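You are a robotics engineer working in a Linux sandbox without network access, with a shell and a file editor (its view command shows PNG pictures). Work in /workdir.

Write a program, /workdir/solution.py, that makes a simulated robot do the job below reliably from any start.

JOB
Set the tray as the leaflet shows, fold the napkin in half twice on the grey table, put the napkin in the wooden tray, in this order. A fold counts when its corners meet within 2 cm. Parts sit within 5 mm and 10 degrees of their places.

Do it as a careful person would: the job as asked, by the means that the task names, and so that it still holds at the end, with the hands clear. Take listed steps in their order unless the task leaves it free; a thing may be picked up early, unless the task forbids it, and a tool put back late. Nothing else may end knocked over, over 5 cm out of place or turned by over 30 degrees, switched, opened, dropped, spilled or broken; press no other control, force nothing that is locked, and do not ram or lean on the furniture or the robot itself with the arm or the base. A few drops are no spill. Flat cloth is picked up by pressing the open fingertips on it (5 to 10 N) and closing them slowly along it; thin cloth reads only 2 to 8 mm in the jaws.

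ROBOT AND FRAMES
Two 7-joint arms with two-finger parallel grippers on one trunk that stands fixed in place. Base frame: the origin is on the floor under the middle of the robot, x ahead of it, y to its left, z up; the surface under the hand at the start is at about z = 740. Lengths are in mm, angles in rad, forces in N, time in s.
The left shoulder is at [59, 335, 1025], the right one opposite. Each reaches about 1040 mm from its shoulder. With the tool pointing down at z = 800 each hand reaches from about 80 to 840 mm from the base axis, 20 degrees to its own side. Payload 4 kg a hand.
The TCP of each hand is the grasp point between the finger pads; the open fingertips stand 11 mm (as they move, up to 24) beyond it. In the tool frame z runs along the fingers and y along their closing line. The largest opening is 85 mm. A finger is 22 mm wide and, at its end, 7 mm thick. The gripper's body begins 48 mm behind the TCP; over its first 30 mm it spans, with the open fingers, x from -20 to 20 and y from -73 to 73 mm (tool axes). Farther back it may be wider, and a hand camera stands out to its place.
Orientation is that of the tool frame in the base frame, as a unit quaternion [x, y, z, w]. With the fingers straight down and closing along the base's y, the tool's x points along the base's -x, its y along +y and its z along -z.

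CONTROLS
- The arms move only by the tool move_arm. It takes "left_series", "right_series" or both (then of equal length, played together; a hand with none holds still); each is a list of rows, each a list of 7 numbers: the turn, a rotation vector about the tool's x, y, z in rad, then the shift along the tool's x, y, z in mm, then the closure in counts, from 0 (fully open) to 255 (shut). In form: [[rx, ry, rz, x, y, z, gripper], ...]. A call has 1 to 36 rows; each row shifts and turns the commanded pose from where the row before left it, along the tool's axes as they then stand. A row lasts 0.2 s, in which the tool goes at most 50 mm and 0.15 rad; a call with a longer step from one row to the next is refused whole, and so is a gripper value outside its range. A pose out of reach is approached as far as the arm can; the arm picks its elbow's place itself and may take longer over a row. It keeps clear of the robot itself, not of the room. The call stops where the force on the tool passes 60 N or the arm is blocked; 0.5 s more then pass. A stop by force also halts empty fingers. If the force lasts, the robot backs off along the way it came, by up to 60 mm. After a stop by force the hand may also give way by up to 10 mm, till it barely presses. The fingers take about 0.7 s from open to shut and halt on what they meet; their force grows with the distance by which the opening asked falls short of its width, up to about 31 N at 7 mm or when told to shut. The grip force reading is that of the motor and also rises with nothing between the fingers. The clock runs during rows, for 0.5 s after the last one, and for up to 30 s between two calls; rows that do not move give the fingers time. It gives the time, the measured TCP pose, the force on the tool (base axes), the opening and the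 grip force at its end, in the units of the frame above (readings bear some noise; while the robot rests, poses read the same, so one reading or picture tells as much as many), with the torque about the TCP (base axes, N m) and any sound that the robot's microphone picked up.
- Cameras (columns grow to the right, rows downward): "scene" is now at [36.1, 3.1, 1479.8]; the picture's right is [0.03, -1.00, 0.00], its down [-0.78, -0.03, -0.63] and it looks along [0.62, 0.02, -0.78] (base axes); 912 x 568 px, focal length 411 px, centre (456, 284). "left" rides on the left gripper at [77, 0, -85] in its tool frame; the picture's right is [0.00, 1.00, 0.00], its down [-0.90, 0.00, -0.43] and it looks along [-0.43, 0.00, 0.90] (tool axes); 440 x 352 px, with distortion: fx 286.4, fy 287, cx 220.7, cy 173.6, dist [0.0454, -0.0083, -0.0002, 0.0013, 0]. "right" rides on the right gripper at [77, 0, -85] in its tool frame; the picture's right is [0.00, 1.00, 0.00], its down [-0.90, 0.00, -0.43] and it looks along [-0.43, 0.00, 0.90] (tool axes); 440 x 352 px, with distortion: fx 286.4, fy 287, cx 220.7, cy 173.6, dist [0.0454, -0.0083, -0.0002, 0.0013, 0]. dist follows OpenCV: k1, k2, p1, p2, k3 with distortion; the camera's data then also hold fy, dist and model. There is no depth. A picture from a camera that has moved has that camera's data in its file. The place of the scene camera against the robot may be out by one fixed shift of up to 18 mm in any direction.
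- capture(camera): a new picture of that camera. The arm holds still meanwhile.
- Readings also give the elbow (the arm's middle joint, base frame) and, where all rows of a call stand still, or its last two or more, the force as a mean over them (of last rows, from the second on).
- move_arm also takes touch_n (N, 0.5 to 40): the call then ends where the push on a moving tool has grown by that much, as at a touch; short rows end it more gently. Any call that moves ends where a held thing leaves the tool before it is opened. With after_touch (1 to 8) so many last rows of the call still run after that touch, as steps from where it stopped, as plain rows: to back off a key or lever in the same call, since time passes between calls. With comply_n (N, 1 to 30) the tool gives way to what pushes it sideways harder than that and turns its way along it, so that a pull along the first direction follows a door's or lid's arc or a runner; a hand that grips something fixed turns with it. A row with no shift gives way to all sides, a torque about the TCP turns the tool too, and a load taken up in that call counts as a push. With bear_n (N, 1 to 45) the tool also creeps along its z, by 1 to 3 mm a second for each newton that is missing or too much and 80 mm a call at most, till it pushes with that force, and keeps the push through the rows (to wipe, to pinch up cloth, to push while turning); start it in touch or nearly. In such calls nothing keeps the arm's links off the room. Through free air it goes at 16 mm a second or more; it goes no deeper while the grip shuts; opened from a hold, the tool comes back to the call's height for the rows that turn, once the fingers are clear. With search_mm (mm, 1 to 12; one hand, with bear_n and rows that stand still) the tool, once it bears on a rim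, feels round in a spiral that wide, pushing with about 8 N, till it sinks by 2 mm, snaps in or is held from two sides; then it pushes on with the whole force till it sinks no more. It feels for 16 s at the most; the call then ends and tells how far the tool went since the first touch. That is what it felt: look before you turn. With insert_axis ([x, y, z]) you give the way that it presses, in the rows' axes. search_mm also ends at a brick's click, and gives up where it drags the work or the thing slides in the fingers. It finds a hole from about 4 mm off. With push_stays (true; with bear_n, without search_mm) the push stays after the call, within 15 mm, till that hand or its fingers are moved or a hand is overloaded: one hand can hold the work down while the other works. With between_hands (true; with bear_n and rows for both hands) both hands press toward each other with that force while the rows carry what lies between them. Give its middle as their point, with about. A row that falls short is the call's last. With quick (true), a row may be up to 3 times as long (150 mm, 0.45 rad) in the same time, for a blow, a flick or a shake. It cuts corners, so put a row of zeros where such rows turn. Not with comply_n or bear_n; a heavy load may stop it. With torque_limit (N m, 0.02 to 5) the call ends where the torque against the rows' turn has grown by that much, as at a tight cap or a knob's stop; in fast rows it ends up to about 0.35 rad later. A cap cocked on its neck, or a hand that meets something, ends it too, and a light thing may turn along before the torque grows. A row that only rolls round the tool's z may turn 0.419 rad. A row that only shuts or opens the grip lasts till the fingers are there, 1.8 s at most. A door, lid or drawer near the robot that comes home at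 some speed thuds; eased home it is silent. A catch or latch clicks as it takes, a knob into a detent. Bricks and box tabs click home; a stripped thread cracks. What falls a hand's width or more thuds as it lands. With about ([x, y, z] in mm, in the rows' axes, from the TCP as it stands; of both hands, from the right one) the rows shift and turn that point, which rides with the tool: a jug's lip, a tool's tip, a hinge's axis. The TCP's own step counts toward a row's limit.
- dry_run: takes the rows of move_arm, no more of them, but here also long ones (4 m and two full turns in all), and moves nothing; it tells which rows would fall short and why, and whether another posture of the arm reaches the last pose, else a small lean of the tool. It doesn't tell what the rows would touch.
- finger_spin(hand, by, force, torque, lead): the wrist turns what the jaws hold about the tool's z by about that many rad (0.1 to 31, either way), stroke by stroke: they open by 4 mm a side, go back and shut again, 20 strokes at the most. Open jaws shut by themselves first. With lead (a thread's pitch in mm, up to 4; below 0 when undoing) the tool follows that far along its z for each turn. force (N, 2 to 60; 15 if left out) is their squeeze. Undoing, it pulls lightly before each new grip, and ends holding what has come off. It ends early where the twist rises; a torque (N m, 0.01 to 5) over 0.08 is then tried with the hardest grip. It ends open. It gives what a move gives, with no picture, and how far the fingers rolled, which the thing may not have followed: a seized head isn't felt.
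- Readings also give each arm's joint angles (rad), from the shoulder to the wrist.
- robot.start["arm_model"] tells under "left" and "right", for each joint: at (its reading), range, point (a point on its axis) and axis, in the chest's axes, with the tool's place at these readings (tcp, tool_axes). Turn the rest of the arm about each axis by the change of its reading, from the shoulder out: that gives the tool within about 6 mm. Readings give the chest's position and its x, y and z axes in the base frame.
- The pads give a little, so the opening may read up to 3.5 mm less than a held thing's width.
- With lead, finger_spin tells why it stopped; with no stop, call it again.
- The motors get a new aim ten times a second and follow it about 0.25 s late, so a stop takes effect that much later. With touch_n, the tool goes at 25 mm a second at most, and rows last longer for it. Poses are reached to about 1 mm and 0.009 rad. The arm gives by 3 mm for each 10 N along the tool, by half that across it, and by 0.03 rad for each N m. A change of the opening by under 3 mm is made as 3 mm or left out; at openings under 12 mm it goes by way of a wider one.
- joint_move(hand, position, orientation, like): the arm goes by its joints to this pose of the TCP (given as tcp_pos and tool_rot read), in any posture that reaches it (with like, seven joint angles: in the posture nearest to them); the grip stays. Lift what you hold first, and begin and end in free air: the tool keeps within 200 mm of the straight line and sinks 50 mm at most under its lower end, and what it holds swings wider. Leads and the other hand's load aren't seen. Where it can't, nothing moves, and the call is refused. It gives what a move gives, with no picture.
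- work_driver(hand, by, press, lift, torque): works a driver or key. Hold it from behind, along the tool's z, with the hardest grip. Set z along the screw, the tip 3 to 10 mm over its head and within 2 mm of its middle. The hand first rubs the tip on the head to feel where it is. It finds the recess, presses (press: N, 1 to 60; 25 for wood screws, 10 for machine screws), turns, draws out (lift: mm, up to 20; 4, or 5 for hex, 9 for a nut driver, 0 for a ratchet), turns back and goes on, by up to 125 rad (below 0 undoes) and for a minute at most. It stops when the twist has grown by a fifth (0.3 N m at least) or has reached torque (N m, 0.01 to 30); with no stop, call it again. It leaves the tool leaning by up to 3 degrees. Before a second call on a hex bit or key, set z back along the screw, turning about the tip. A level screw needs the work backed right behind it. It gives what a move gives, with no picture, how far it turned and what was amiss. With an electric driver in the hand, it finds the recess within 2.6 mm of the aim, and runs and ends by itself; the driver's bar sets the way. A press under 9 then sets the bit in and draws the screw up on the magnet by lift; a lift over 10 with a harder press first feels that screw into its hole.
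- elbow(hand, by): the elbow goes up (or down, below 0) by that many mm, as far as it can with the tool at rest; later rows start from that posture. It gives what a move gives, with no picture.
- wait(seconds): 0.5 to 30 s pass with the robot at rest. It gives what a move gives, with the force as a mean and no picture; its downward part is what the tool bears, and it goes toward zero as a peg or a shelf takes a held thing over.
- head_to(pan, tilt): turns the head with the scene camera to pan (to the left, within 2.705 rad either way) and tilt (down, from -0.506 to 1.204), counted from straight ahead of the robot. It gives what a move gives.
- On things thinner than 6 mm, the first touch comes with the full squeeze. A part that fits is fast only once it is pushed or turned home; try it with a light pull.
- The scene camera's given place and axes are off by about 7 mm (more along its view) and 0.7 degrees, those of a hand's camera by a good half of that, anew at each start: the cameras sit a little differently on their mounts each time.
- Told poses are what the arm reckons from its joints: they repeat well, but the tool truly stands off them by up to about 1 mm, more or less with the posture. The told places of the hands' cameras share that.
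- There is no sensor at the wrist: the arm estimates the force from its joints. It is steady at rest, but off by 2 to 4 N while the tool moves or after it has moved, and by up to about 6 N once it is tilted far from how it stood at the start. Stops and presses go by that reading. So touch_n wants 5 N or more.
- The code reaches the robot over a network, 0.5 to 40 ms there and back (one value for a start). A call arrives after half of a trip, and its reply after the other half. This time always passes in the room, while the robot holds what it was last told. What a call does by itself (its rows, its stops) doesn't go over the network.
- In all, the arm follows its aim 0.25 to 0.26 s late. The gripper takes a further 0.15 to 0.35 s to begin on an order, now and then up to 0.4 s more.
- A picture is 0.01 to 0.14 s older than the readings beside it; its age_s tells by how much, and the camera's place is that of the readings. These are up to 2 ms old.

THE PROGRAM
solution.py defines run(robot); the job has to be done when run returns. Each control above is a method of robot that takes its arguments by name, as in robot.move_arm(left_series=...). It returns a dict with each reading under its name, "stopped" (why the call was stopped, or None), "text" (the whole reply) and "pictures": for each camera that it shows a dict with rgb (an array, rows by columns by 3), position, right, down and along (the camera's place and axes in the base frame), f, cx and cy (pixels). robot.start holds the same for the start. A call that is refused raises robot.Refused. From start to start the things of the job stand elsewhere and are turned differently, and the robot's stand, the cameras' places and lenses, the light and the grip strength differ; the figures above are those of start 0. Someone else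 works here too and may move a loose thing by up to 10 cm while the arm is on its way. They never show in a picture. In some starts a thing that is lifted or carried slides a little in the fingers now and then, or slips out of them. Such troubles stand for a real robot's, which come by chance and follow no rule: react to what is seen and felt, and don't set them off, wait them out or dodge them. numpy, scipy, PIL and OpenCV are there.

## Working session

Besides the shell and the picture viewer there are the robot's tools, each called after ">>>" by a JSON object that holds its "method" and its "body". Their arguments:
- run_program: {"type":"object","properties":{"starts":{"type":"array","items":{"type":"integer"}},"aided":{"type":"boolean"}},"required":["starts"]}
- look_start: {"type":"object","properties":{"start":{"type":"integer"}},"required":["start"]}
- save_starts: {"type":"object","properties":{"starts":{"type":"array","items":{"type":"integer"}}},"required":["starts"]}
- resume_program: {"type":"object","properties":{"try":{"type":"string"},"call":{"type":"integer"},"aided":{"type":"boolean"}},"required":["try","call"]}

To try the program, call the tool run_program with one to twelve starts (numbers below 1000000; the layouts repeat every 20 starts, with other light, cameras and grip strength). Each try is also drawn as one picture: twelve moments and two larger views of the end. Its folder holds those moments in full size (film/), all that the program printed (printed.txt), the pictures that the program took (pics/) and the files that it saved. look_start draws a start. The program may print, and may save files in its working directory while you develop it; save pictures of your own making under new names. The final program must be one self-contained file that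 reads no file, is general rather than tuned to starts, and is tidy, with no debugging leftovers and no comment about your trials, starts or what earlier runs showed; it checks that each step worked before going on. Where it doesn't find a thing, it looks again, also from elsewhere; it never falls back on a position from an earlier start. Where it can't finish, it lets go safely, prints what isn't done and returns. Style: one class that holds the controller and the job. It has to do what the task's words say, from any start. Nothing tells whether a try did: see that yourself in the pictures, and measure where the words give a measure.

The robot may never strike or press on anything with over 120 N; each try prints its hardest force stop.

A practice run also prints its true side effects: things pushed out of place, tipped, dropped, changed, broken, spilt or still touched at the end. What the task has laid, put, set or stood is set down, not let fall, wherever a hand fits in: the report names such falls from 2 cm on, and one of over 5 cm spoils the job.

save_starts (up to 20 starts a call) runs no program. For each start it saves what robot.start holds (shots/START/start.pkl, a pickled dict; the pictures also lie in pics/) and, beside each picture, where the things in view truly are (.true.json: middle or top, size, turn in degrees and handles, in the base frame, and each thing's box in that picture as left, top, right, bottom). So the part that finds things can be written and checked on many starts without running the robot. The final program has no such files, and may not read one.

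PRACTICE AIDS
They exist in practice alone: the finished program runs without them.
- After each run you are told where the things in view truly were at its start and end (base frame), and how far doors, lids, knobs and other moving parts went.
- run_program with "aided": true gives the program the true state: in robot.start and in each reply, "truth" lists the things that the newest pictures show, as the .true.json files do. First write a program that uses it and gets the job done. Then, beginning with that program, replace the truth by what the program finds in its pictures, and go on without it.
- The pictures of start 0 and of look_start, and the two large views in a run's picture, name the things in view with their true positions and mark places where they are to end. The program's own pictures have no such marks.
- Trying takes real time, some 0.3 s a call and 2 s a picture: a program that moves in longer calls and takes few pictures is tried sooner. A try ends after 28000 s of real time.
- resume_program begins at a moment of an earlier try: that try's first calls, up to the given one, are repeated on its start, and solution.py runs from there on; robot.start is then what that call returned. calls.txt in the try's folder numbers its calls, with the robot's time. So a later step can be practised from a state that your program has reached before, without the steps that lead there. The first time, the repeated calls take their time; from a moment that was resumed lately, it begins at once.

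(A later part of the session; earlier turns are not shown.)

```bash
cd /workdir; cat src/c_vision.py
```

```text
    # ------------------------------------------------------------------ seeing

    def picture(self, camera):
        shot = self.robot.capture(camera=camera)["pictures"][camera]
        return Record(camera=camera, rgb=shot["rgb"], position=np.array(shot["position"]),
                      axes=np.array([shot["right"], shot["down"], shot["along"]]).T,
                      focal=(shot["f"], shot.get("fy", shot["f"])), centre=(shot["cx"] - 0.5, shot["cy"] - 0.5),
                      lens=shot.get("dist", np.zeros(5)), gap=self.asked.get(camera))

    def look(self, hand, target, distance, yaw=0.0, lean=0.3):
        self.travel(hand, *self.viewpoint(hand, target, distance, yaw, lean))
        return self.picture(hand)

    def camera_pose(self, pic):
        mount = self.mount[pic.camera]
        return pic.position + pic.axes @ mount[:3], pic.axes @ Rotation.from_rotvec(mount[3:]).as_matrix()

    def project(self, pic, points):
        """Column and row of the points, and whether they are in view and not behind the fingers."""
        eye, axes = self.camera_pose(pic)
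        local = (points - eye) @ axes
        x, y = np.moveaxis(local[..., :2] / np.maximum(local[..., 2:], 1), -1, 0)
        k1, k2, p1, p2, k3 = pic.lens
        r2 = np.minimum(x * x + y * y, 2)
        radial = 1 + r2 * (k1 + r2 * (k2 + r2 * k3))
        col = pic.focal[0] * (x * radial + 2 * p1 * x * y + p2 * (r2 + 2 * x * x)) + pic.centre[0]
        row = pic.focal[1] * (y * radial + 2 * p2 * x * y + p1 * (r2 + 2 * y * y)) + pic.centre[1]
        rows, cols = pic.rgb.shape[:2]
        seen = (col > 2) & (col < cols - 3) & (row > 2) & (row < rows - 3)
        if pic.gap == OPEN:
            seen &= (row < pic.centre[1] + 35) | (abs(col - pic.centre[0]) < 86)
        elif pic.gap is not None:
            seen &= row < pic.centre[1] + 12
        return col, row, seen

    def overhead(self, pic, low, high):
        """The picture as seen from above between two corners on the table, with edges and hues.

        An edge is a complex number with twice the gradient's angle, and a size of about 1
        wherever the picture has a clear line, be it bright or in shadow.
        """
        eye, axes = self.camera_pose(pic)
        scale = max(pic.focal[0] * axes[2, 2] / (TABLE + 20 - eye[2]), 0.6)
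        x, y = np.meshgrid(*[np.arange(low[i], high[i], 1 / scale) for i in (0, 1)], indexing="ij")
        col, row, seen = self.project(pic, np.stack([x, y, np.full_like(x, TABLE)], -1))
        rgb = cv2.remap(pic.rgb, col.astype(np.float32), row.astype(np.float32), cv2.INTER_LINEAR)
        logs = np.log(cv2.GaussianBlur(rgb / np.float32(self.grey.get(pic.camera, 1)), (0, 0), 0.8) + 12)
        slope = np.gradient(logs, axis=0) + 1j * np.gradient(logs, axis=1)
        power = (abs(slope) ** 2).sum(2) + 1e-9
        usual = cv2.GaussianBlur(power, (0, 0), 3) + power / 2 + 0.03 ** 2
        warm, yellow = logs[..., 0] - logs[..., 1], logs[..., 1] - logs[..., 2]
        hues = {"blue": warm + yellow < -0.35,
                "red": (warm > 0.4) & (yellow < 0.75 * warm),
                "cloth": (warm > 0.35) & (yellow < 0.4 * warm),
                "yellow": (yellow > 0.45) & (warm < 0.4),
                "wood": (warm > 0.15) & (warm < 0.6) & (yellow > 0.2),
                "grey": (abs(warm) < 0.25) & (abs(yellow) < 0.4)}
        return Record(rgb=rgb, seen=seen, light=logs.mean(2), warm=warm, yellow=yellow, hues=hues,
                      edge=seen * (slope ** 2).sum(2) / np.sqrt(power * usual),
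                      low=np.array(low[:2]), scale=scale, foot=complex(*eye[:2]), height=eye[2] - TABLE)

    def learn_grey(self, pics, low, high):
        """Takes the colour that prevails on this part of the table as the camera's grey."""
        views = [self.overhead(pic, low, high) for pic in pics]
        pixels = np.vstack([view.rgb[view.seen] for view in views]) + 1.0
        self.grey[pics[0].camera] = np.median(pixels / pixels.mean(1, keepdims=True), axis=0)

    @staticmethod
    def sample(view, layer, at, smooth=False):
        """Values of a layer at table points given as x + iy; zero outside the view."""
        i, j = (at.real - view.low[0]) * view.scale, (at.imag - view.low[1]) * view.scale
        if smooth:
            return map_coordinates(layer, [i, j], order=1)
        i, j = np.rint(i).astype(int), np.rint(j).astype(int)
        rows, cols = layer.shape
        return layer[i.clip(0, rows - 1), j.clip(0, cols - 1)] * ((i >= 0) & (i < rows) & (j >= 0) & (j < cols))

    @staticmethod
    def on_table(view, level, z):
        """Where points at x + iy and height z appear in the view."""
        return view.foot + (level - view.foot) * view.height / (view.height + TABLE - z)

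    def cast(self, view, points, poses):
        """Where the points of an upright thing at these poses appear in the view, and their normals."""
        x, y, z, yaw, _ = poses.T[..., None]
        turn = np.exp(1j * yaw)
        return (self.on_table(view, x + 1j * y + turn * (points[:, 0] + 1j * points[:, 1]), z + points[:, 2]),
                turn * np.exp(1j * points[:, 3]))

    def silhouette(self, view, shape, poses, seam=False):
        """Points round the outline of a round body in the view, or along the near side of its seam.

        Each is the body's farthest point in a direction given as level part and rise.
        """
        x, y, z, yaw, tilt = poses.T[..., None]
        radius, height = np.transpose(shape.seam if seam else shape.body) - [[0], [shape.pivot]]
        middle, z, lean = x + 1j * y, z + shape.pivot, np.sin(tilt) * np.exp(1j * yaw)
        eye_level, eye_rise = view.foot - middle, view.height + TABLE - z
        level = np.exp(1j * np.arange(20) * np.pi / 10)
        rise = -(eye_level / level).real / eye_rise
        if seam:
            share = np.hypot(1, rise) / np.hypot(abs(eye_level), eye_rise)
            level, rise = level + share * eye_level, rise + share * eye_rise
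        along = (lean * level.conj()).real + rise * np.cos(tilt)
        across = np.sqrt(abs(level) ** 2 + rise ** 2 - along ** 2 + 1e-9)
        outer = ((along / across)[..., None] * height + radius).argmax(2)
        out = radius[outer] / across
        up = height[outer] - out * along
        return self.on_table(view, middle + up * lean + out * level, z + up * np.cos(tilt) + out * rise)

    @staticmethod
    def probes(corners, weight):
        """Points on the sides of polygons, and the factors that make an edge along them count positive."""
        sides = np.roll(corners, -1, 1) - corners + 1e-6
        factors = -sides.conj() / sides * abs(sides) / abs(sides).sum(1, keepdims=True) * weight / 2
        return [(corners + share * sides, factors) for share in (0.25, 0.75)]

    def match(self, views, kind, poses, smooth=False):
        """How well a thing of this kind explains the views at each pose: up to about 0.8."""
        shape = SHAPES[kind]
        edges, hue, weight = np.zeros((3, len(poses)))
        for view in views:
            some = self.sample(view, view.seen, self.cast(view, circles((0, shape.pivot))[:1], poses)[0][:, 0])
            at, normal = self.cast(view, shape.rims, poses[some])
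            upright = poses[some, 4:] == 0
            probes = [(at, upright / normal ** 2)]
            if shape.body:
                corners = self.silhouette(view, shape, poses[some])
                probes += self.probes(corners, 20)
                spots = (corners + corners.mean(1, keepdims=True)) / 2
            else:
                spots = self.cast(view, shape.spots, poses[some])[0]
            if shape.seam and not upright.all():
                probes += self.probes(self.silhouette(view, shape, poses[some], seam=True), 5)
            at, factors = map(np.hstack, zip(*probes))
            factors /= abs(factors).sum(1, keepdims=True)
            share = (self.sample(view, view.seen, at) * abs(factors)).sum(1)
            edges[some] += (self.sample(view, view.edge, at, smooth) * factors).real.sum(1)
            hue[some] += share * self.sample(view, view.hues[shape.hue], spots).mean(1)
            weight[some] += share
        return edges / (weight + 0.2) * np.minimum(2 * hue / (weight + 1e-6), 1)

    def best_match(self, views, kind, poses, steps):
        """The thing at the best of these poses (x, y, z, yaw, tilt), refined from such steps down."""
        if not len(poses):
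            return Record(kind=kind, score=0.0)
        scores = [self.match(views, kind, poses[i:i + 20000]) for i in range(0, len(poses), 20000)]
        pose = poses[np.concatenate(scores).argmax()]
        near = grid(*[np.arange(-2, 3) * step if step else [0] for step in steps])
        for fine in (1.5, 0.75, 0.3, 0.12):
            scores = self.match(views, kind, pose + fine * near, smooth=True)
            pose = pose + fine * near[scores.argmax()]
        return Record(kind=kind, at=pose[:3], yaw=pose[3], tilt=pose[4], score=scores.max())

    def search(self, views, kind, places, stances=None):
        """The best match for a part among these places, upright or else in these stances (yaw, tilt)."""
        shape = SHAPES[kind]
        if shape.hue != "grey":
            spread = np.ones((3, 3) if kind == "spoon" else (25, 25))
            level, z = places[:, :2] @ [1, 1j], places[:, 2] + shape.pivot
            places = places[sum(self.sample(view, cv2.dilate(np.uint8(view.hues[shape.hue] & view.seen), spread),
                                            self.on_table(view, level, z)) for view in views) > 0]
        if stances is None:
            stances = grid(np.arange(0, 2 * np.pi, 0.07) if kind == "spoon" else [0], [0])
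        poses = np.c_[np.repeat(places, len(stances), 0), np.tile(stances, (len(places), 1))]
        return self.best_match(views, kind, poses, (1, 1, 0, 0.02 * (len(stances) > 1), 0))

    @staticmethod
    def front_edge(views):
        """The x at which the dark floor gives way to the table."""
        xs = np.arange(150, 520, 0.5)
        rises = []
        for view in views:
            at = xs[:, None] + 1j * np.arange(-350, 350, 10)
            rise = np.gradient(BreakfastJob.sample(view, view.light, at, smooth=True), axis=0)
            whole = cv2.erode(np.uint8(view.seen), np.ones((7, 7)), borderValue=0)
            rises.append(rise * BreakfastJob.sample(view, whole, at))
        return xs[np.hstack(rises).sum(1).argmax()]
```

```bash
cd /workdir; cat src/d_tray.py; cat src/z_tail.py
```

```text
    # ------------------------------------------------------------------ finding the tray

    def on_tray(self, x, y, height=RECESS_FLOOR):
        along = toward(self.tray.yaw)
        return self.tray.at + np.multiply.outer(x, along) + np.multiply.outer(y, left_of(along)) \
            + np.multiply.outer(height, Z)

    def in_tray_frame(self, places):
        return (places[..., :2] - self.tray.at[:2]) @ [1, 1j] * np.exp(-1j * self.tray.yaw)

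    def off_tray(self, places):
        """How far these places lie outside the tray's outline; negative inside."""
        local = self.in_tray_frame(places)
        return np.maximum(abs(local.real) - 190, abs(local.imag) - 115)

    def recess_edges(self, pic, reach):
        """For each recess point that shows: the nearest rim in the picture, its normal and a weight."""
        x, y, height, normal = RECESSES.T[..., None]
        steps = np.arange(-reach, reach + 0.1, 0.25)
        col, row, seen = self.project(pic, self.on_tray(x + steps * np.cos(normal), y + steps * np.sin(normal), height))
        logs = cv2.GaussianBlur(np.log(pic.rgb / np.float32(self.grey[pic.camera]) + 7), (0, 0), 0.7)
        red, green, blue = (map_coordinates(logs[..., i], [row, col], order=1) for i in range(3))
        rise = 4 * np.gradient(red + green, axis=1) / 2
        index, each = rise.argmax(1), np.arange(len(rise))
        wood = ((red - green > 0.12) & (red - green < 0.75) & (green - blue > 0.1)).all(1)
        good = seen.all(1) & wood & (index > 0) & (index < len(steps) - 1) & (rise[each, index] > 0.04)
        ends = [np.hstack(self.project(pic, self.on_tray(x - s * np.sin(normal), y + s * np.cos(normal), height))[:2])
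                for s in (-1, 1)]
        across = (ends[1] - ends[0]) @ [[0, 1], [-1, 0]]
        across *= (np.minimum(rise[each, index] / 0.12, 1) / np.linalg.norm(across, axis=1))[:, None]
        return good, np.c_[col[each, index], row[each, index]][good], across[good]

    def fit_tray(self, pics, calibrate=False):
        """Fits the tray's pose, and on demand the camera's mount, to the rims of the recesses."""
        camera = pics[0].camera
        first = np.r_[self.tray.at[:2], self.tray.yaw]
        leeway = np.array([10, 10, 0.03, 4, 4, 4, 0.005, 0.005, 0.005])

        def misfit(values, edges):
            self.tray.at, self.tray.yaw = np.r_[values[:2], TABLE], values[2]
            if calibrate:
                self.mount[camera] = values[3:].copy()
            points = self.on_tray(*RECESSES.T[:3])
            gaps = [((np.transpose(self.project(pic, points[good])[:2]) - pixels) * across).sum(1)
                    for pic, (good, pixels, across) in zip(pics, edges)]
            drift = np.r_[values[:3] - first, values[3:]] / leeway[:len(values)]
            return np.concatenate(gaps + [np.repeat(drift / 2, 12 if calibrate else 1)])

        values = np.r_[first, self.mount[camera]] if calibrate else first
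        for reach in (8, 6, 4, 3, 2) if calibrate else (4, 3, 2):
            edges = [self.recess_edges(pic, reach) for pic in pics]
            values = least_squares(misfit, values, args=(edges,), loss="soft_l1", f_scale=0.5,
                                   x_scale=leeway[:len(values)]).x
            gaps = misfit(values, edges)
        return (abs(gaps) < 1).sum()

    def spot_tray(self):
        """Finds the table's edge and the tray roughly with the head's camera."""
        for pan in (0.0, -0.3, 0.3):
            self.now = self.robot.head_to(pan=pan, tilt=0.95)
            pic = self.picture("scene")
            self.front = self.front_edge([self.overhead(pic, (140, -400), (540, 400))])
            self.learn_grey([pic], (self.front + 20, -350), (self.front + 130, 400))
            view = self.overhead(pic, (self.front, -650), (self.front + 650, 450))
            poses = grid(self.front + np.arange(130, 480, 6), np.arange(-400, 200, 6), [TABLE],
                         np.arange(0, 2 * np.pi, 0.05), [0])
            wood = cv2.blur(np.float32(view.hues["wood"]), (100, 100))
            poses = poses[self.sample(view, wood, poses[:, :2] @ [1, 1j]) > 0.7]
            self.tray = self.best_match([view], "tray", poses, (2, 2, 0, 0.01, 0))
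            if self.tray.score > 0.15:
                return
        raise RuntimeError("the tray was not found")

    def close_in_on_tray(self, spread):
        """Finds the tray, and which way round it lies, in the right hand's picture of all of it."""
        pic = self.look("right", self.tray.at, 400, lean=0.44)
        view = self.overhead(pic, self.tray.at - 250 - spread, self.tray.at + 250 + spread)
        shifts, turns = np.arange(-spread, spread, 3), np.arange(-spread, spread, 6) / 400
        poses = np.r_[self.tray.at, self.tray.yaw, 0] + grid(shifts, shifts, [0], np.r_[turns, turns + np.pi], [0])
        tray = self.best_match([view], "tray", poses, (1, 1, 0, 0.005, 0))
        if tray.score < 0.15:
            raise RuntimeError("the tray was not found from close by")
        self.tray = tray

    def calibrate_on_tray(self):
        """Measures the tray, and how the right camera sits on its hand, from several sides."""
        self.close_in_on_tray(45)
        pics = [self.look("right", self.on_tray(x, y, INSERT_TOP), distance, yaw, lean)
                for x, y, distance, yaw, lean in ((100, -50, 210, 0, 0.2), (150, 0, 230, 1.4, 0.2),
                                                  (100, 0, 230, 2.8, 0), (50, 0, 230, -1.4, 0.2),
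                                                  (100, 50, 210, 0, 0.2))]
        if self.fit_tray(pics, calibrate=True) < 200:
            raise RuntimeError("the tray's recesses could not be measured")

    # ------------------------------------------------------------------ finding the parts

    def survey(self):
        """Views of the table's front part, each place from more than one side."""
        stations = ((250, -380), (80, -380), (80, -230), (80, -80), (80, 70), (80, 220), (250, 130), (250, -20))
        pics = [self.look("right", np.array([self.front + x, y, TABLE]), 330) for x, y in stations]
        self.learn_grey(pics, (self.front + 30, -350), (self.front + 150, 200))
        return [self.overhead(pic, (self.front - 70, -560), (self.front + 480, 450)) for pic in pics]

    @staticmethod
    def discs(things):
        """Rows of x, y, radius and top for these things as obstacles."""
        return np.array([[*(thing.at + x * toward(thing.yaw))[:2], radius, thing.at[2] + SHAPES[thing.kind].height]
                         for thing in things for x, radius in SHAPES[thing.kind].discs]).reshape(-1, 4)

    def vacant(self, places, others):
        """Those of the places that none of the other things stands on."""
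        discs = self.discs(others)
        return places[(apart(places[:, None], discs) > discs[:, 2] + 5).all(1)]

    def resting_places(self, xs, ys):
        """A grid of points on the table, or on the tray where that covers it."""
        places = grid(xs, ys, [TABLE])
        height = np.where(self.in_tray_frame(places).real < INSERT_EDGE, TRAY_FLOOR, INSERT_TOP - 2)
        return places + np.outer(height * (self.off_tray(places) < 0), Z)

    def find_parts(self):
        """Finds every loose part and the egg holder; tells salt from pepper by the lighter body."""
        views = []
        places = self.resting_places(self.front + np.arange(-4, 400, 2), np.arange(-480, 380, 2))
        places = places[self.off_tray(places) > 5]
        turns = np.arange(0, 2 * np.pi, 0.04)
        beside = np.c_[37 * np.cos(turns), 37 * np.sin(turns), 0 * turns, turns, 0 * turns]
        for _ in range(2):
            views += self.survey()
            self.parts = []
            for kind, count in PART_COUNTS.items():
                for _ in range(count):
                    part = self.search(views, kind, self.vacant(places, self.parts))
                    if part.score > GOOD_MATCH[kind]:
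                        self.parts.append(part)
            if len(self.parts) == sum(PART_COUNTS.values()):
                poses = np.vstack([np.r_[egg.at, 0, 0] + beside for egg in self.of_kind("egg")])
                self.holder = self.best_match(views, "holder", poses, (1, 1, 0, 0.015, 0))
                if self.holder.score > 0.2:
                    break
        else:
            raise RuntimeError("not all parts of the tray were found")
        self.front = self.front_edge(views) + 3
        for egg in self.of_kind("egg"):
            egg.at[2] += HOLDER_SEAT * (apart(egg.at, self.holder.at) < 45)
        for shaker in self.of_kind("shaker"):
            pic = self.look("right", shaker.at + 25 * Z, 250, lean=-0.2)
            views.append(self.overhead(pic, shaker.at - 90, shaker.at + 90))
        self.parts.sort(key=lambda part: self.body_light(views, part) if part.kind == "shaker" else 0)

    def of_kind(self, kind):
        return [part for part in self.parts if part.kind == kind]

    def body_light(self, views, shaker):
        """Brightness of a shaker's body against the table round it, in the views from the side."""
        lights, weights = [], []
        for view in views:
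            pose = np.array([[*shaker.at, np.angle(view.foot - complex(*shaker.at[:2])), 0]])
            body = self.cast(view, grid([14], [-4, 0, 4], [20, 26, 32], [0]), pose)[0]
            table = self.cast(view, circles((34, 0)), pose)[0]
            table = table[self.sample(view, view.seen, table)]
            if self.sample(view, view.seen, body).all():
                lights.append(np.median(self.sample(view, view.light, body))
                              - np.percentile(self.sample(view, view.light, table), 60))
                weights.append((abs(view.foot - complex(*shaker.at[:2])) / view.height) ** 3)
        return np.average(lights, weights=weights)

    def sight(self, part, radius):
        """Looks for the part in the right camera's picture within radius of its place."""
        view = self.overhead(self.picture("right"), part.at - radius - 90, part.at + radius + 90)
        shifts = np.arange(-radius, radius + 1, 1.5)
        others = [other for other in self.parts if other is not part and apart(other.at, part.at) > 15]
        places = self.vacant(part.at + grid(shifts, shifts, [0]), others)
        return self.search([view], part.kind, places, np.array([[part.yaw, part.tilt]]) if part.tilt else None)

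    def search_fallen(self, views, kind, places):
        """The best match for a part that may stand on one of these places or lie on its side there."""
        shape, found = SHAPES[kind], [self.search(views, kind, places)]
        if shape.body:
            lying = grid(np.arange(0, 2 * np.pi, np.pi / 12), [np.pi / 2])
            found.append(self.search(views, kind, places - shape.sinking * Z, lying))
        return max(found, key=lambda each: each.score)

    def examine(self, part):
        """Measures the place and tilt of a round part from three sides. Tells whether it was seen."""
        pivot = self.pivot(part)
        views = [self.overhead(self.look("right", pivot, 230, yaw, -0.4), pivot - 150, pivot + 150)
                 for yaw in (-2.1, 0, 2.1)]
        if part.kind == "egg":
            shifts = np.arange(-9, 10, 3)
            poses = grid(shifts, shifts, shifts, np.arange(0, 2 * np.pi, np.pi / 8), np.arange(0.05, 1.8, 0.2))
            found = self.best_match(views, "egg", np.r_[part.at, 0, 0] + poses, (1, 1, 1, 0.15, 0.04))
            found.tilt *= found.tilt > LEAST_TILT
        else:
            shifts = np.arange(-24, 25, 2)
            found = self.search_fallen(views, part.kind, self.resting_places(pivot[0] + shifts, pivot[1] + shifts))
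        return self.adopt(part, found)

    @staticmethod
    def adopt(part, found):
        """Takes the found pose for the part's if the match is good, and tells whether it is."""
        good = found.score > GOOD_MATCH[part.kind]
        if good:
            part.at, part.yaw, part.tilt = found.at, found.yaw, found.tilt
        return good

    def seek(self, part, goal):
        """Looks again for a part that is not where it was: first round there, then everywhere."""
        others = [other for other in self.parts if other is not part]
        places = self.resting_places(self.front + np.arange(-4, 500, 3), np.arange(-600, 400, 3))
        places = np.vstack([self.vacant(places, others), goal])
        for everywhere in (False, True):
            if everywhere:
                views = self.survey()
                views.append(self.overhead(self.look("right", self.tray.at, 400), self.tray.at - 250, self.tray.at + 250))
            else:
                views = [self.overhead(self.look("right", part.at, 330, yaw, lean), part.at - 230, part.at + 230)
                         for yaw, lean in ((-0.7, 0.44), (0.7, 0.1), (2.2, 0.1))]
            found = self.search_fallen(views, part.kind, places[everywhere | (apart(places, part.at) < 150)])
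            if self.adopt(part, found) and (not SHAPES[part.kind].body or self.examine(part)):
                return
        raise RuntimeError(f"the {part.kind} is lost")

    # ------------------------------------------------------------------ setting the tray

    @staticmethod
    def clearance(position, axes, opening, discs):
        """Room between the hand at this pose and the obstacles."""
        tip, gap = fingertip(opening), opening / 2
        half = np.vstack([grid([-11, 0, 11], [gap, gap + 7], [tip]),
                          grid([-11, 0, 11], [gap, gap + 12], [tip - 12, tip - 25, tip - 38]),
                          grid([-16, 0, 16], [gap + 15, gap + 30], [tip - 46]),
                          grid([-20, 20], [0, 25, 50, 70], [-48]),
                          grid([-55, 67, 100], [0, 18], [-78]),
                          grid([-45, 45], [0, 30], [-105, -135])])
        points = position + np.vstack([half, half * [1, -1, 1]]) @ axes.T
        room = np.maximum(apart(points[:, None], discs) - discs[:, 2], points[:, 2:] - discs[:, 3])
        return room.min(initial=50)

    @staticmethod
    def pivot(part):
        return part.at + SHAPES[part.kind].pivot * Z

    def grasp_pose(self, part, axes):
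        """The TCP's place for holding the part, with the fingertips 8 mm below its pivot."""
        shape = SHAPES[part.kind]
        point = self.pivot(part) + shape.offset * toward(part.yaw) + 7 * abs(axes[2, 0]) * Z
        return point - (fingertip(shape.width) - 8) * axes[:, 2]

    def plan_grasp(self, part, goal):
        """Tool axes for taking the part and for setting it down as the goal, with room round the fingers.

        Their leans about the closing line differ by the tilt that the part is to lose.
        """
        others = [other for other in self.parts if other is not part]
        around = self.discs(others + [self.holder] * (part.kind != "egg"))
        rim = self.on_tray(*box(0, 0, 364, 214, TRAY_RIM, 14, 0).T[:3])
        around = np.vstack([around, np.c_[rim[:, :2], np.full(len(rim), 9), rim[:, 2]]])
        width, righting = SHAPES[part.kind].width, part.tilt - goal.tilt

        def cost(at, axes, position, opening):
            twist = abs(wrap(tool_angles(axes)[0] - heading(at - SHOULDER["right"])))
            if twist > 2.85 or not all(NEAREST < self.stretch("right", position + rise * Z, axes) < FARTHEST
                                       for rise in (0, 110)):
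                return np.inf
            room = self.clearance(position, axes, opening, around[apart(around, at) > 12])
            if righting > 0.6 and (room < 2 or abs(self.posture("right", position, axes)[5]) > 1.9):
                return np.inf
            return twist + 0.5 * max(0, 10 - room) + 3 * max(0, 3 - room)

        any_yaw, plans = np.arange(0, 2 * np.pi, 0.15), []
        choices = [(any_yaw, any_yaw, 0)]
        if part.kind == "spoon" or part.tilt:
            choices = [([part.yaw + turn], any_yaw if righting else [goal.yaw + turn], righting * np.cos(turn))
                       for turn in (0, np.pi)]
        least, most = -0.31 - righting / 4, 0.51 + righting / 3
        for takes, sets, change in choices:
            for lean in np.arange(max(least, least - change) + 0.01, min(most, most - change), 0.05):
                taking, take = min(((cost(part.at, axes, self.grasp_pose(part, axes), width + 18), axes)
                                    for axes in (tool(yaw, lean) for yaw in takes)), key=itemgetter(0))
                hold = (self.grasp_pose(part, take) - self.pivot(part)) @ take
                putting, put = min(((cost(goal.at, axes, self.pivot(goal) + axes @ hold, width + 8), axes)
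                                    for axes in (tool(yaw, lean + change) for yaw in sets)), key=itemgetter(0))
                plans.append((taking + putting + 4 * abs(lean) + 6 * abs(lean + change), take, put))
        total, take, put = min(plans, key=itemgetter(0), default=(np.inf, None, None))
        return (take, put) if total < np.inf else None

    def holds(self, part):
        return abs(self.opening("right") - SHAPES[part.kind].width + 1.5) < 5

    def aim_at(self, part, place):
        """Brings the open hand over the part and makes sure of its pose. Gives the grasp's plan."""
        for _ in range(5):
            plan = self.plan_grasp(part, place())
            if plan is None:
                return None
            self.travel("right", self.grasp_pose(part, plan[0]) + 105 * Z, plan[0])
            at, yaw = part.at, part.yaw
            if not self.adopt(part, self.sight(part, 20)):
                self.seek(part, place().at)
                continue
            turned = wrap(part.yaw - yaw) * (part.kind == "spoon")
            if apart(part.at, at) < 8 and abs(turned) < 0.15:
                return Rotation.from_rotvec(turned * Z).as_matrix() @ plan[0], plan[1]
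        raise RuntimeError(f"the {part.kind} could not be seen clearly")

    def take(self, part, axes):
        """Takes the part up. Gives the TCP's place from its pivot in tool axes, or None after a miss."""
        width = SHAPES[part.kind].width
        position = self.grasp_pose(part, axes)
        self.go("right", (position + 45 * Z, axes, width + 18), (None, None, None, 2))
        if not self.go("right", (position, axes), step=5, touch_n=8):
            self.go("right", (None, None, width + 4), (None, None, 0))
            if self.holds(part):
                hold = (self.pose("right")[0] - self.pivot(part)) @ axes * [1, 0, 1]
                self.go("right", (position + 15 * Z,), (position + 95 * Z,), step=15)
                return hold
        self.release(width + 18)
        return None

    def put(self, part, place, axes, hold):
        """Carries the held part to the pose that place() gives and sets it down. Tells whether it got there.

        Where the part comes to bear too high, it may be on a rim: the hand then feels for the
        recess a little to each side.
        """
        def seat():
            turned = Rotation.from_rotvec((place().yaw - planned.yaw) * Z).as_matrix() @ axes
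            return self.pivot(place()) + turned @ hold, turned

        planned = place()
        if self.holds(part) and part.tilt - planned.tilt > 0.6:
            self.go("right", (self.pose("right")[0] + 80 * Z,))
            self.travel("right", seat()[0] + 150 * Z, axes)
        elif self.holds(part) and not self.go("right", (seat()[0] + 95 * Z, axes), step=35):
            self.fit_tray([self.picture("right")])
        if self.holds(part):
            position, axes_there = seat()
            self.go("right", (position + 95 * Z, axes_there), (position + 25 * Z,), (None, None, None, 2))
            ahead = unit(flat(axes_there[:, 0]))
            for shift in (0 * ahead, -ahead, ahead, left_of(ahead), -left_of(ahead), 0 * ahead):
                if not self.holds(part):
                    break
                aim = position + 2.5 * shift
                self.go("right", (aim + 12 * Z, axes_there), (None, None, None, 2))
                self.go("right", (aim - 0.5 * Z, axes_there, None, 7), touch_n=6)
                if self.pose("right")[0][2] < position[2] + 2.5:
                    break
        arrived, goal = self.holds(part), place()
        part.at = goal.at if arrived else flat(self.pose("right")[0]) + TABLE * Z
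        part.yaw, part.tilt = goal.yaw, goal.tilt
        self.release(SHAPES[part.kind].width + 8)
        return arrived

    def release(self, opening):
        """Opens the right hand that far and draws it straight up."""
        position = self.pose("right")[0]
        self.go("right", (None, None, opening), (None, None, None, 2))
        self.go("right", (position + 20 * Z, None, None, 3), (position + 105 * Z,), (None, None, OPEN))

    def sits(self, part, goal):
        """Whether the pictures show the part upright at the goal."""
        if part.kind == "egg":
            return self.examine(part) and apart(part.at, goal.at) < 6 and not part.tilt
        return (self.adopt(part, self.sight(part, 12)) and apart(part.at, goal.at) < 4
                and (part.kind != "spoon" or abs(wrap(part.yaw - goal.yaw)) < 0.12))

    def set_part(self, part, name, spot):
        """Brings the part to the point and yaw that spot() gives, and checks that it sits there.

        What one grasp cannot bring there is first laid in the compartment and turned: a spoon
        toward its place, a fallen part with its top toward the robot.
        """
        def place():
            at, yaw = spot()
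            return Record(kind=part.kind, at=at, yaw=yaw, tilt=0.0)

        def stopover():
            at = self.on_tray(*COMPARTMENT, TRAY_FLOOR - SHAPES[part.kind].sinking * np.sin(part.tilt) ** 2)
            yaw = heading(SHOULDER["right"] - at) if part.tilt else spot()[1]
            goal = Record(kind=part.kind, at=at, yaw=part.yaw + np.clip(wrap(yaw - part.yaw), -2, 2), tilt=part.tilt)
            return lambda: goal

        for _ in range(8):
            goal, plan = place, self.aim_at(part, place)
            if plan is None:
                goal = stopover()
                plan = self.aim_at(part, goal)
            if plan is None:
                raise RuntimeError(f"the {name} is out of reach")
            hold = self.take(part, plan[0])
            if hold is None:
                continue
            if not self.put(part, goal, plan[1], hold) or part.tilt:
                self.seek(part, place().at)
            elif goal is place and self.sits(part, place()):
                return
        raise RuntimeError(f"the {name} could not be set in its place")

    def set_tray(self):
        """The leaflet's steps: pots, lid, cups, eggs, spoons."""
        def recess(xy):
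            return lambda: (self.on_tray(*xy), self.tray.yaw + np.pi / 2)

        def atop(bearer, height):
            return lambda: (bearer.at + height * Z, 0.0)

        mustard, = self.of_kind("mustard")
        for part, (name, xy) in zip([mustard] + self.of_kind("shaker"), POT_PLACES.items()):
            self.set_part(part, name, recess(xy))
        self.set_part(self.of_kind("lid")[0], "mustard lid", atop(mustard, LID_SEAT))
        for cup, xy in zip(self.of_kind("cup"), CUP_PLACES):
            self.set_part(cup, "egg cup", recess(xy))
        for egg, cup in zip(self.of_kind("egg"), self.of_kind("cup")):
            self.set_part(egg, "egg", atop(cup, EGG_SEAT))
        for spoon, xy in zip(self.of_kind("spoon"), SPOON_PLACES):
            self.set_part(spoon, "spoon", recess(xy))

    def find_things(self):
        for hand in HANDS:
            self.park(hand)
        self.spot_tray()
        self.learn_grey([self.look("right", np.array([self.front + 100, -80, TABLE]), 330)],
                        (self.front + 20, -350), (self.front + 150, 200))
        self.calibrate_on_tray()
        self.find_parts()


    # ------------------------------------------------------------------ the job

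    def withdraw(self):
        """Sets down whatever the hands still hold and takes them away."""
        holding = [hand for hand in HANDS if self.asked[hand] == 0]
        if holding:
            self.move({hand: [(flat(self.pose(hand)[0]) + (TABLE + 30) * Z,)] for hand in holding}, touch_n=8)
            self.move({hand: [(None, None, min(self.opening(hand) + 18, OPEN))] for hand in holding})
            self.lift_off(*holding)
        for hand in reversed(HANDS):
            self.park(hand)

    def run(self):
        steps = {"finding the things": self.find_things, "setting the tray": self.set_tray,
                 "folding the napkin": self.fold_napkin, "putting the napkin in the tray": self.stow_napkin}
        try:
            for name, step in list(steps.items()):
                step()
                del steps[name]
        except (RuntimeError, self.robot.Refused) as trouble:
            print(f"Not done: {', '.join(steps)} ({trouble}).")
        try:
            self.withdraw()
        except (RuntimeError, self.robot.Refused) as trouble:
            print(f"The hands could not be taken away ({trouble}).")


def run(robot):
    BreakfastJob(robot).run()
```

```bash
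cd /workdir; cat src/e_napkin.py
```

```text
    # ------------------------------------------------------------------ seeing the napkin

    @staticmethod
    def cloth_in(view):
        """Where the view shows the napkin, with its light stripes filled in."""
        kernel = np.ones((int(8 * view.scale) * 2 + 1,) * 2)
        return cv2.morphologyEx(np.uint8(view.hues["cloth"] & view.seen), cv2.MORPH_CLOSE, kernel)

    def outline(self, pic, around, reach, height=0.0):
        """The napkin as this picture shows it within reach of a place, or None.

        Its corners run near right, near left, far left, far right. Lengths are those of its
        right and left side, widths those of its near and far side.
        """
        view = self.overhead(pic, around - reach, around + reach)
        rims = cv2.findContours(self.cloth_in(view), cv2.RETR_EXTERNAL, cv2.CHAIN_APPROX_NONE)[0]
        rims = [rim for rim in rims if cv2.contourArea(rim) > (70 * view.scale) ** 2]
        if not rims:
            return None
        i, j = max(rims, key=cv2.contourArea)[:, 0, ::-1].T
        foot = np.array([view.foot.real, view.foot.imag])
        points = foot + (view.low + np.c_[i, j] / view.scale - foot) * (1 - height / view.height)
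        yaw = wrap(4 * np.radians(cv2.minAreaRect(np.float32(points))[2])) / 4
        axes = np.array([toward(yaw), left_of(toward(yaw))])
        corners = []
        for signs in ((-1, -1), (-1, 1), (1, 1), (1, -1)):
            out = points @ axes[:, :2].T * signs
            corners.append(out[out.sum(1) > out.sum(1).max() - 20].max(0) * signs @ axes + TABLE * Z)
        corners = np.array(corners)
        return Record(corners=corners, middle=corners.mean(0), view=view,
                      yaw=heading(corners[2:].sum(0) - corners[:2].sum(0)),
                      lengths=apart(corners[[0, 1]], corners[[3, 2]]), widths=apart(corners[[0, 3]], corners[[1, 2]]),
                      whole=cv2.erode(np.uint8(view.seen), np.ones((5, 5)), borderValue=0)[i, j].all())

    def spot_napkin(self):
        """The napkin's rough place, by the head's camera."""
        for pan in (0.3, 0.0, 0.6, -0.4):
            self.now = self.robot.head_to(pan=pan, tilt=0.95)
            napkin = self.outline(self.picture("scene"), np.array([self.front + 300, 100, TABLE]), 560)
            if napkin:
                return napkin.middle
        raise RuntimeError("the napkin was not found")

    def see_napkin(self, around, distance, height=0.0):
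        """Measures the napkin with the right camera, which looks again till it sees all of it."""
        for more in (0, 50, 50, 50, 0):
            target = around - 0.24 * distance * Y
            pic = self.look("right", target, distance, np.pi / 2 - heading(target - SHOULDER["right"]), 0.6)
            napkin = self.outline(pic, around, 320, height)
            if napkin and napkin.whole:
                return napkin
            around = napkin.middle if napkin else self.spot_napkin()
            distance = max(distance + more, 1.6 * napkin.widths.max() if napkin else 470)
        raise RuntimeError("the napkin could not be seen whole")

    @staticmethod
    def folds(napkin):
        """How often the napkin is neatly folded in half, by its outline; None if it lies otherwise."""
        for count, (length, width) in enumerate(NAPKIN / np.array([(1, 1), (1, 2), (2, 2)])):
            if abs(np.r_[napkin.lengths - length, napkin.widths - width]).max() < 20:
                return count
        return None

    def lies_as_seen(self, napkin):
        """Whether the right camera still shows the napkin where it was measured."""
        view = self.overhead(self.picture("right"), napkin.middle - 220, napkin.middle + 220)
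        at = (napkin.middle[:2] + grid(*[np.arange(-200, 200, 4)] * 2)) @ [1, 1j]
        at = at[self.sample(view, view.seen, at) & self.sample(napkin.view, napkin.view.seen, at)]
        before, now = (self.sample(each, self.cloth_in(each), at) for each in (napkin.view, view))
        return (before != now).sum() < 0.17 * before.sum()

    # ------------------------------------------------------------------ handling cloth

    def reach(self, hand, point, axes, opening=0.0, sway=None):
        """The pose with the fingertips at the point, leant along sway as far as the arm needs."""
        sway = unit(flat(SHOULDER[hand] - point if sway is None else sway))
        for lean in sorted(np.arange(-1.2, 1.2, 0.02), key=abs):
            leant = tilted(axes, lean * sway)
            position = point - fingertip(opening) * leant[:, 2]
            if NEAREST < self.stretch(hand, position, leant) < FARTHEST:
                return position, leant
        raise RuntimeError(f"the napkin is out of the {hand} arm's reach")

    @staticmethod
    def lower_tip_at(point, axes, opening):
        """The pose with the lower one of the two fingertips at the point."""
        downward = -np.sign(axes[2, 1]) * axes[:, 1]
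        return point - fingertip(opening) * axes[:, 2] - downward * opening / 2, axes

    def tips(self, hand):
        """Where the shut fingertips are."""
        position, axes = self.pose(hand)
        return position + fingertip(0) * axes[:, 2]

    def has_cloth(self, *hands):
        return all(self.opening(hand) > 0.8 for hand in hands)

    def follow(self, stages, step):
        """Takes held cloth through stages, each a pose for one hand or both.

        Cloth that goes slack reads as a lost load; the hands then just go on.
        """
        for stage in stages:
            for _ in range(4):
                stopped = self.move({hand: [pose] for hand, pose in stage.items()}, step=step)
                if not stopped or "left the tool" not in stopped:
                    break
            if stopped or "out of reach" in self.now["text"]:
                raise RuntimeError(f"the arms could not go on with the napkin: {stopped or 'out of reach'}")

    def press(self, poses, opening):
        """Sets the open fingertips down from above these poses and bears on the cloth."""
        self.move({hand: [(position + 40 * Z, axes, opening), (position,), ()]
                   for hand, (position, axes) in poses.items()}, step=35)
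        self.move({hand: [(None, None, None, 5)] for hand in poses}, bear_n=PRESS)

    def lift_off(self, *hands):
        self.move({hand: [(self.pose(hand)[0] + 100 * Z,), (None, None, OPEN)] for hand in hands})

    def drag(self, way, opening):
        """The left hand presses on the cloth and slides it along a way of points and yaws."""
        poses = [self.reach("left", point + 9 * Z, tool(yaw), opening, toward(yaw)) for point, yaw in way]
        self.park("right")
        self.travel("left", poses[0][0] + 150 * Z, poses[0][1])
        self.press({"left": poses[0]}, opening)
        sunk = (self.pose("left")[0] - poses[0][0]) * Z
        self.go("left", *[(position + sunk, axes) for position, axes in poses[1:]], step=9, turn=0.05, bear_n=PRESS)
        self.lift_off("left")
        self.park("left")

    def pinch(self, poses):
        """Pinches up a tuck at each pose. After a miss it spreads the cloth out again."""
        openings = [*np.linspace(PINCH, 13, 9), 0]
        self.press(poses, PINCH)
        self.move({hand: [(None, None, opening) for opening in openings[1:]] + [(None, None, None, 2)]
                   for hand in poses}, bear_n=PRESS)
        if self.has_cloth(*poses):
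            return True
        self.move({hand: [(None, None, opening) for opening in openings[-2::-1]] for hand in poses}, bear_n=PRESS)
        self.lift_off(*poses)
        return False

    def clamp(self, y):
        """The right hand takes the corners that stand over the table's edge at y, by their faces."""
        def pose(ahead, height, opening=64):
            return self.lower_tip_at(point + ahead * toward(CLAMP_HEADING) + height * Z, axes, opening) + (opening,)

        point, axes = np.array([self.front - 16, y + CLAMP_DEPTH, TABLE]), pointing(CLAMP_HEADING, CLAMP_LEAN)
        self.travel("right", pose(-40, 140)[0], axes, most_twist=np.pi / 2)
        if not (self.go("right", pose(-42, -5), pose(-42, -38)) or self.go("right", pose(-6, -38), pose(0, -2), step=12)):
            self.go("right", *[pose(0, -2, opening) for opening in np.repeat((48, 32, 16), 2)], (None, None, 0))
            if self.has_cloth("right"):
                return True
        self.go("right", pose(0, -12, 30), pose(-42, -12, 30), pose(-42, 140, OPEN))
        return False

    def unclamp(self, *way):
        """Opens the right hand over its lower finger and draws that out by these shifts."""
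        start, axes = self.tips("right"), self.pose("right")[1]
        self.go("right", self.lower_tip_at(start, axes, 14), (None, None, 14))
        self.go("right", *[self.lower_tip_at(start + shift, axes, 14) for shift in way], step=9)
        self.grip("right", OPEN)

    # ------------------------------------------------------------------ folding the napkin

    def place_for_folding(self, napkin):
        """Middle and yaw for the open napkin at which the hands reach its near and far side."""
        near, y, yaw = napkin.corners[:2].mean(0), self.lane + 120, 0.1
        reach = SHOULDER["right"][0] - 15 + np.sqrt((FARTHEST - 17) ** 2 - (y - SHOULDER["right"][1]) ** 2)
        return np.array([max(self.front + 20, min(near[0], reach)), y, TABLE]) + NAPKIN / 2 * toward(yaw), yaw

    def shift_napkin(self, napkin, middle, yaw):
        """Drags the open napkin there, by the spot at which it also turns most nearly as it should."""
        plans = []
        for spot in np.r_[-125 + 1j * np.arange(-110, 70, 10), np.arange(-110, 30, 10) - 125j]:
            start = napkin.middle + abs(spot) * toward(np.angle(spot) + napkin.yaw)
            shift = middle + abs(spot) * toward(np.angle(spot) + yaw) - start
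            turned = napkin.yaw
            for _ in range(10):
                lever = abs(spot) * left_of(toward(np.angle(spot) + turned))
                turned += lever @ shift / 10 / ((0.383 * NAPKIN) ** 2 + abs(spot) ** 2)
            cost = abs(turned - yaw) - 0.1 * unit(start - napkin.middle) @ unit(shift)
            plans.append((cost, [(start, napkin.yaw), (start + shift, turned)]))
        self.drag(min(plans, key=lambda plan: plan[0])[1], 50)

    def fold_first(self, napkin):
        """Lifts the open napkin by its middle line, so that it hangs in half, and lays it down so."""
        def stage(middle, yaw, height):
            return {hand: self.reach(hand, middle + side * (half + 2) * toward(yaw) + height * Z, tool(yaw), sway=X)
                    for hand, side in zip(HANDS, (1, -1))}

        middle, yaw = napkin.middle, napkin.yaw
        half, hang = napkin.lengths.mean() / 2 - 15, (NAPKIN - PINCH) / 2
        poses = {hand: self.reach(hand, middle + side * half * toward(yaw) + 10 * Z, tool(yaw), PINCH, toward(yaw))
                 for hand, side in zip(HANDS, (1, -1))}
        self.travel("left", poses["left"][0] + 150 * Z, poses["left"][1])
        self.travel("right", poses["right"][0] + 140 * Z - 110 * Y, poses["right"][1])
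        if not self.lies_as_seen(napkin) or not self.pinch(poses):
            return
        self.follow([stage(middle, yaw, height) for height in (30, hang + 30)], 15)
        edge = np.array([max(self.front + 5, 290) + NAPKIN / 2, max(self.lane - 20, 100), TABLE])
        arc = ((-5, hang + 25), (10, hang), (60, hang - 35), (hang + 2, 30), (hang + 15, 12), (hang + 25, 8))
        self.follow([stage(edge + y * Y, 0, height) for y, height in arc], 13)
        self.move({hand: [(None, None, 30)] for hand in HANDS})
        self.follow([stage(edge + (hang + 45) * Y, 0, height) for height in (50, 90)], 20)
        self.go("right", (self.pose("right")[0] + 80 * Z - 150 * Y, None, OPEN), step=35)
        self.grip("left", OPEN)

    def pull_over_edge(self, strip):
        """The left hand pulls the strip by its tuck till the near corners overhang. Gives the strip then."""
        self.go("left", (self.pose("left")[0] + 8 * Z,))
        for _ in range(3):
            strip = self.see_napkin(strip.middle, 310)
            near, far = strip.corners[[0, 3]]
            short = (far - (NAPKIN + 2) * unit(far - near))[0] - (self.front - OVERHANG)
            if short < 4:
                break
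            tuck = flat(self.tips("left")) + short * (0.4 * Y - X) + (TABLE + 8) * Z
            self.follow([{"left": self.reach("left", tuck, self.pose("left")[1], sway=X)}], 9)
        return strip

    def fold_second(self, strip):
        """Turns the strip's near half over like a page: the left hand holds the crease, the right the corners."""
        def stage(point, turn):
            right = pointing(CLAMP_HEADING, CLAMP_LEAN) @ Rotation.from_rotvec(0.86 * turn * Z).as_matrix()
            tuck = point + (20 * np.cos(turn) + 22 * turn / np.pi, span, -20 * np.sin(turn) - 5 * (turn > 3))
            return {"right": self.reach("right", point, right),
                    "left": self.reach("left", tuck, tilted(tool(np.pi / 2), 0.2 * turn / np.pi * X), sway=X)}

        along = unit(strip.corners[3] - strip.corners[0])
        point = strip.corners[0] + (PINCH / 2 + 1) * along + (NAPKIN / 2 - 16) * left_of(along)
        pose = self.reach("left", point + 9 * Z, tool(heading(left_of(along))), PINCH, left_of(along))
        self.travel("left", pose[0] + 150 * Z, pose[1])
        if not self.pinch({"left": pose}):
            return
        for _ in range(2):
            strip = self.pull_over_edge(strip)
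            if self.clamp(strip.corners[0, 1] + 1):
                break
        else:
            raise RuntimeError("the napkin's corners could not be taken")
        start, end = flat(self.tips("right")) + TABLE * Z, strip.corners[3] - 2 * X + (CLAMP_DEPTH + 7) * Y
        span, length = self.tips("left")[1] - start[1] + 3, end[0] - start[0]
        rise = ((10, 40, 0.3), (0.2 * length, 100, 0.9), (0.4 * length, 125, 1.5), (0.6 * length, 115, 2.1))
        self.follow([stage(start + x * X + height * Z, turn) for x, height, turn in rise], 15)
        fall = (((-75, 0, 75), 2.6), ((-40, 0, 35), 2.9), ((-25, 0, 15), np.pi))
        self.follow([stage(end + shift, turn) for shift, turn in fall], 12)
        self.smooth_tuck()
        self.unclamp(4 * Z - 43 * toward(CLAMP_HEADING), 70 * Z - 55 * toward(CLAMP_HEADING))
        self.lift_off("left")

    def smooth_tuck(self):
        """The left hand lets its tuck go and strokes it flat, just above the cloth below."""
        def pose(x, height):
            return self.reach("left", tuck + x * X + (9 + height) * Z, tool(np.pi / 2), sway=X)

        tuck, position = flat(self.tips("left")) + TABLE * Z, self.pose("left")[0]
        self.go("left", (position + 6 * Z,), (None, None, 40), (position + 45 * Z,))
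        self.go("left", (*pose(-25, 40), 0), (None, None, None, 2))
        self.go("left", pose(-25, 0), (None, None, None, 2), pose(65, 0), step=8)

    def fold_napkin(self):
        """Folds till the napkin lies in quarters, looking after each move."""
        tray = self.on_tray(*box(0, 0, 380, 230, 0, corner=0).T[:3])
        self.lane = max(self.holder.at[1] + 100, tray[:, 1].max() + 45)
        self.park("left")
        napkin = self.see_napkin(self.spot_napkin(), 470)
        for _ in range(9):
            folds, around, distance = self.folds(napkin), napkin.middle, 470
            if folds == 2:
                self.napkin = napkin
                return
            if folds == 1:
                self.fold_second(napkin)
                around, distance = self.tips("left") * (X + Y) + np.array([-100, -60, TABLE]), 280
            elif folds == 0:
                around, yaw = self.place_for_folding(napkin)
                if apart(around, napkin.middle) > 30 or abs(yaw - napkin.yaw) > 0.2:
                    self.shift_napkin(napkin, around, yaw)
                else:
                    self.fold_first(napkin)
                    around, distance = self.tips("left") * Y + np.array([max(self.front, 285) + 155, -100, TABLE]), 310
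            else:
                break
            self.park("left")
            napkin = self.see_napkin(around, distance)
        raise RuntimeError("the napkin does not lie neatly folded")

    # ------------------------------------------------------------------ stowing the napkin

    def slide_to_edge(self, square, turn):
        """Slides the folded napkin, turning it, till its near side overhangs. Gives it as it then lies."""
        goal = np.array([self.front - OVERHANG - 6 + NAPKIN / 4, max(self.lane + 100, 220), TABLE])
        for _ in range(3):
            start = square.corners[3] + (NAPKIN / 4 + 3) * np.sqrt(2) * toward(square.yaw + 3 * np.pi / 4)
            if not turn and abs(start - goal)[0] < 7 and abs(square.yaw) < 0.15:
                break
            yaws = np.linspace(0, turn - square.yaw, 6) - turn / 2
            self.drag([(point + 12 * left_of(toward(yaw)), yaw)
                       for point, yaw in zip(np.linspace(start, goal, 6), yaws)], 80)
            square, turn = self.see_napkin(goal, 280), 0
        return square

    def lay_in_tray(self):
        """Lifts the clamped napkin by its corners and lays it down across the compartment."""
        def stage(point, direction, lean):
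            return {"right": self.reach("right", point, pointing(direction, lean))}

        hang, start = 185, flat(self.tips("right")) + TABLE * Z
        aloft = start + 70 * unit(X + Y) + (hang + 110) * Z
        self.follow([stage(start + x * unit(X + Y) + height * Z, CLAMP_HEADING, CLAMP_LEAN)
                     for x, height in ((15, 35), (60, 130))] + [stage(aloft, 1.15, 1.1)], 18)
        self.travel("right", *stage(aloft, 0.7, 0.5)["right"])  # by the joints, as the wrist passes straight
        yaw = wrap(2 * self.tray.yaw + np.pi) / 2
        end = self.on_tray(*COMPARTMENT, TRAY_FLOOR) - 38 * toward(yaw) + 66 * left_of(toward(yaw))
        arc = ((hang + 12, hang + 100, 0.3), (hang + 12, hang + 10, 0.3), (hang, hang, 0.3),
               (hang - 45, hang - 35, 0.3), (20, 32, 0.5), (0, 12, 0.5))
        stages = [stage(end + x * toward(yaw - np.pi / 4) + height * Z, yaw - 0.2, lean) for x, height, lean in arc]
        self.follow(stages[:2], 22)
        self.follow(stages[2:], 13)
        self.unclamp(*[height * Z - x * toward(yaw - 0.2) for x, height in ((25, 6), (50, 35), (50, 90))])

    def stow_napkin(self):
        """Carries the folded napkin into the tray's compartment by its four loose corners."""
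        square = self.napkin
        for turn in (-np.pi / 2, 0, 0):
            square = self.slide_to_edge(square, turn)
            if self.clamp(square.corners[0, 1] + 3):
                break
            square = self.see_napkin(square.middle, 280)
        else:
            raise RuntimeError("the folded napkin could not be taken")
        self.lay_in_tray()
        square = self.see_napkin(self.on_tray(*COMPARTMENT, 0), 280, TRAY_FLOOR)
        if self.folds(square) != 2 or self.off_tray(square.corners).max() > 0:
            raise RuntimeError("the napkin does not lie neatly in the tray")
```

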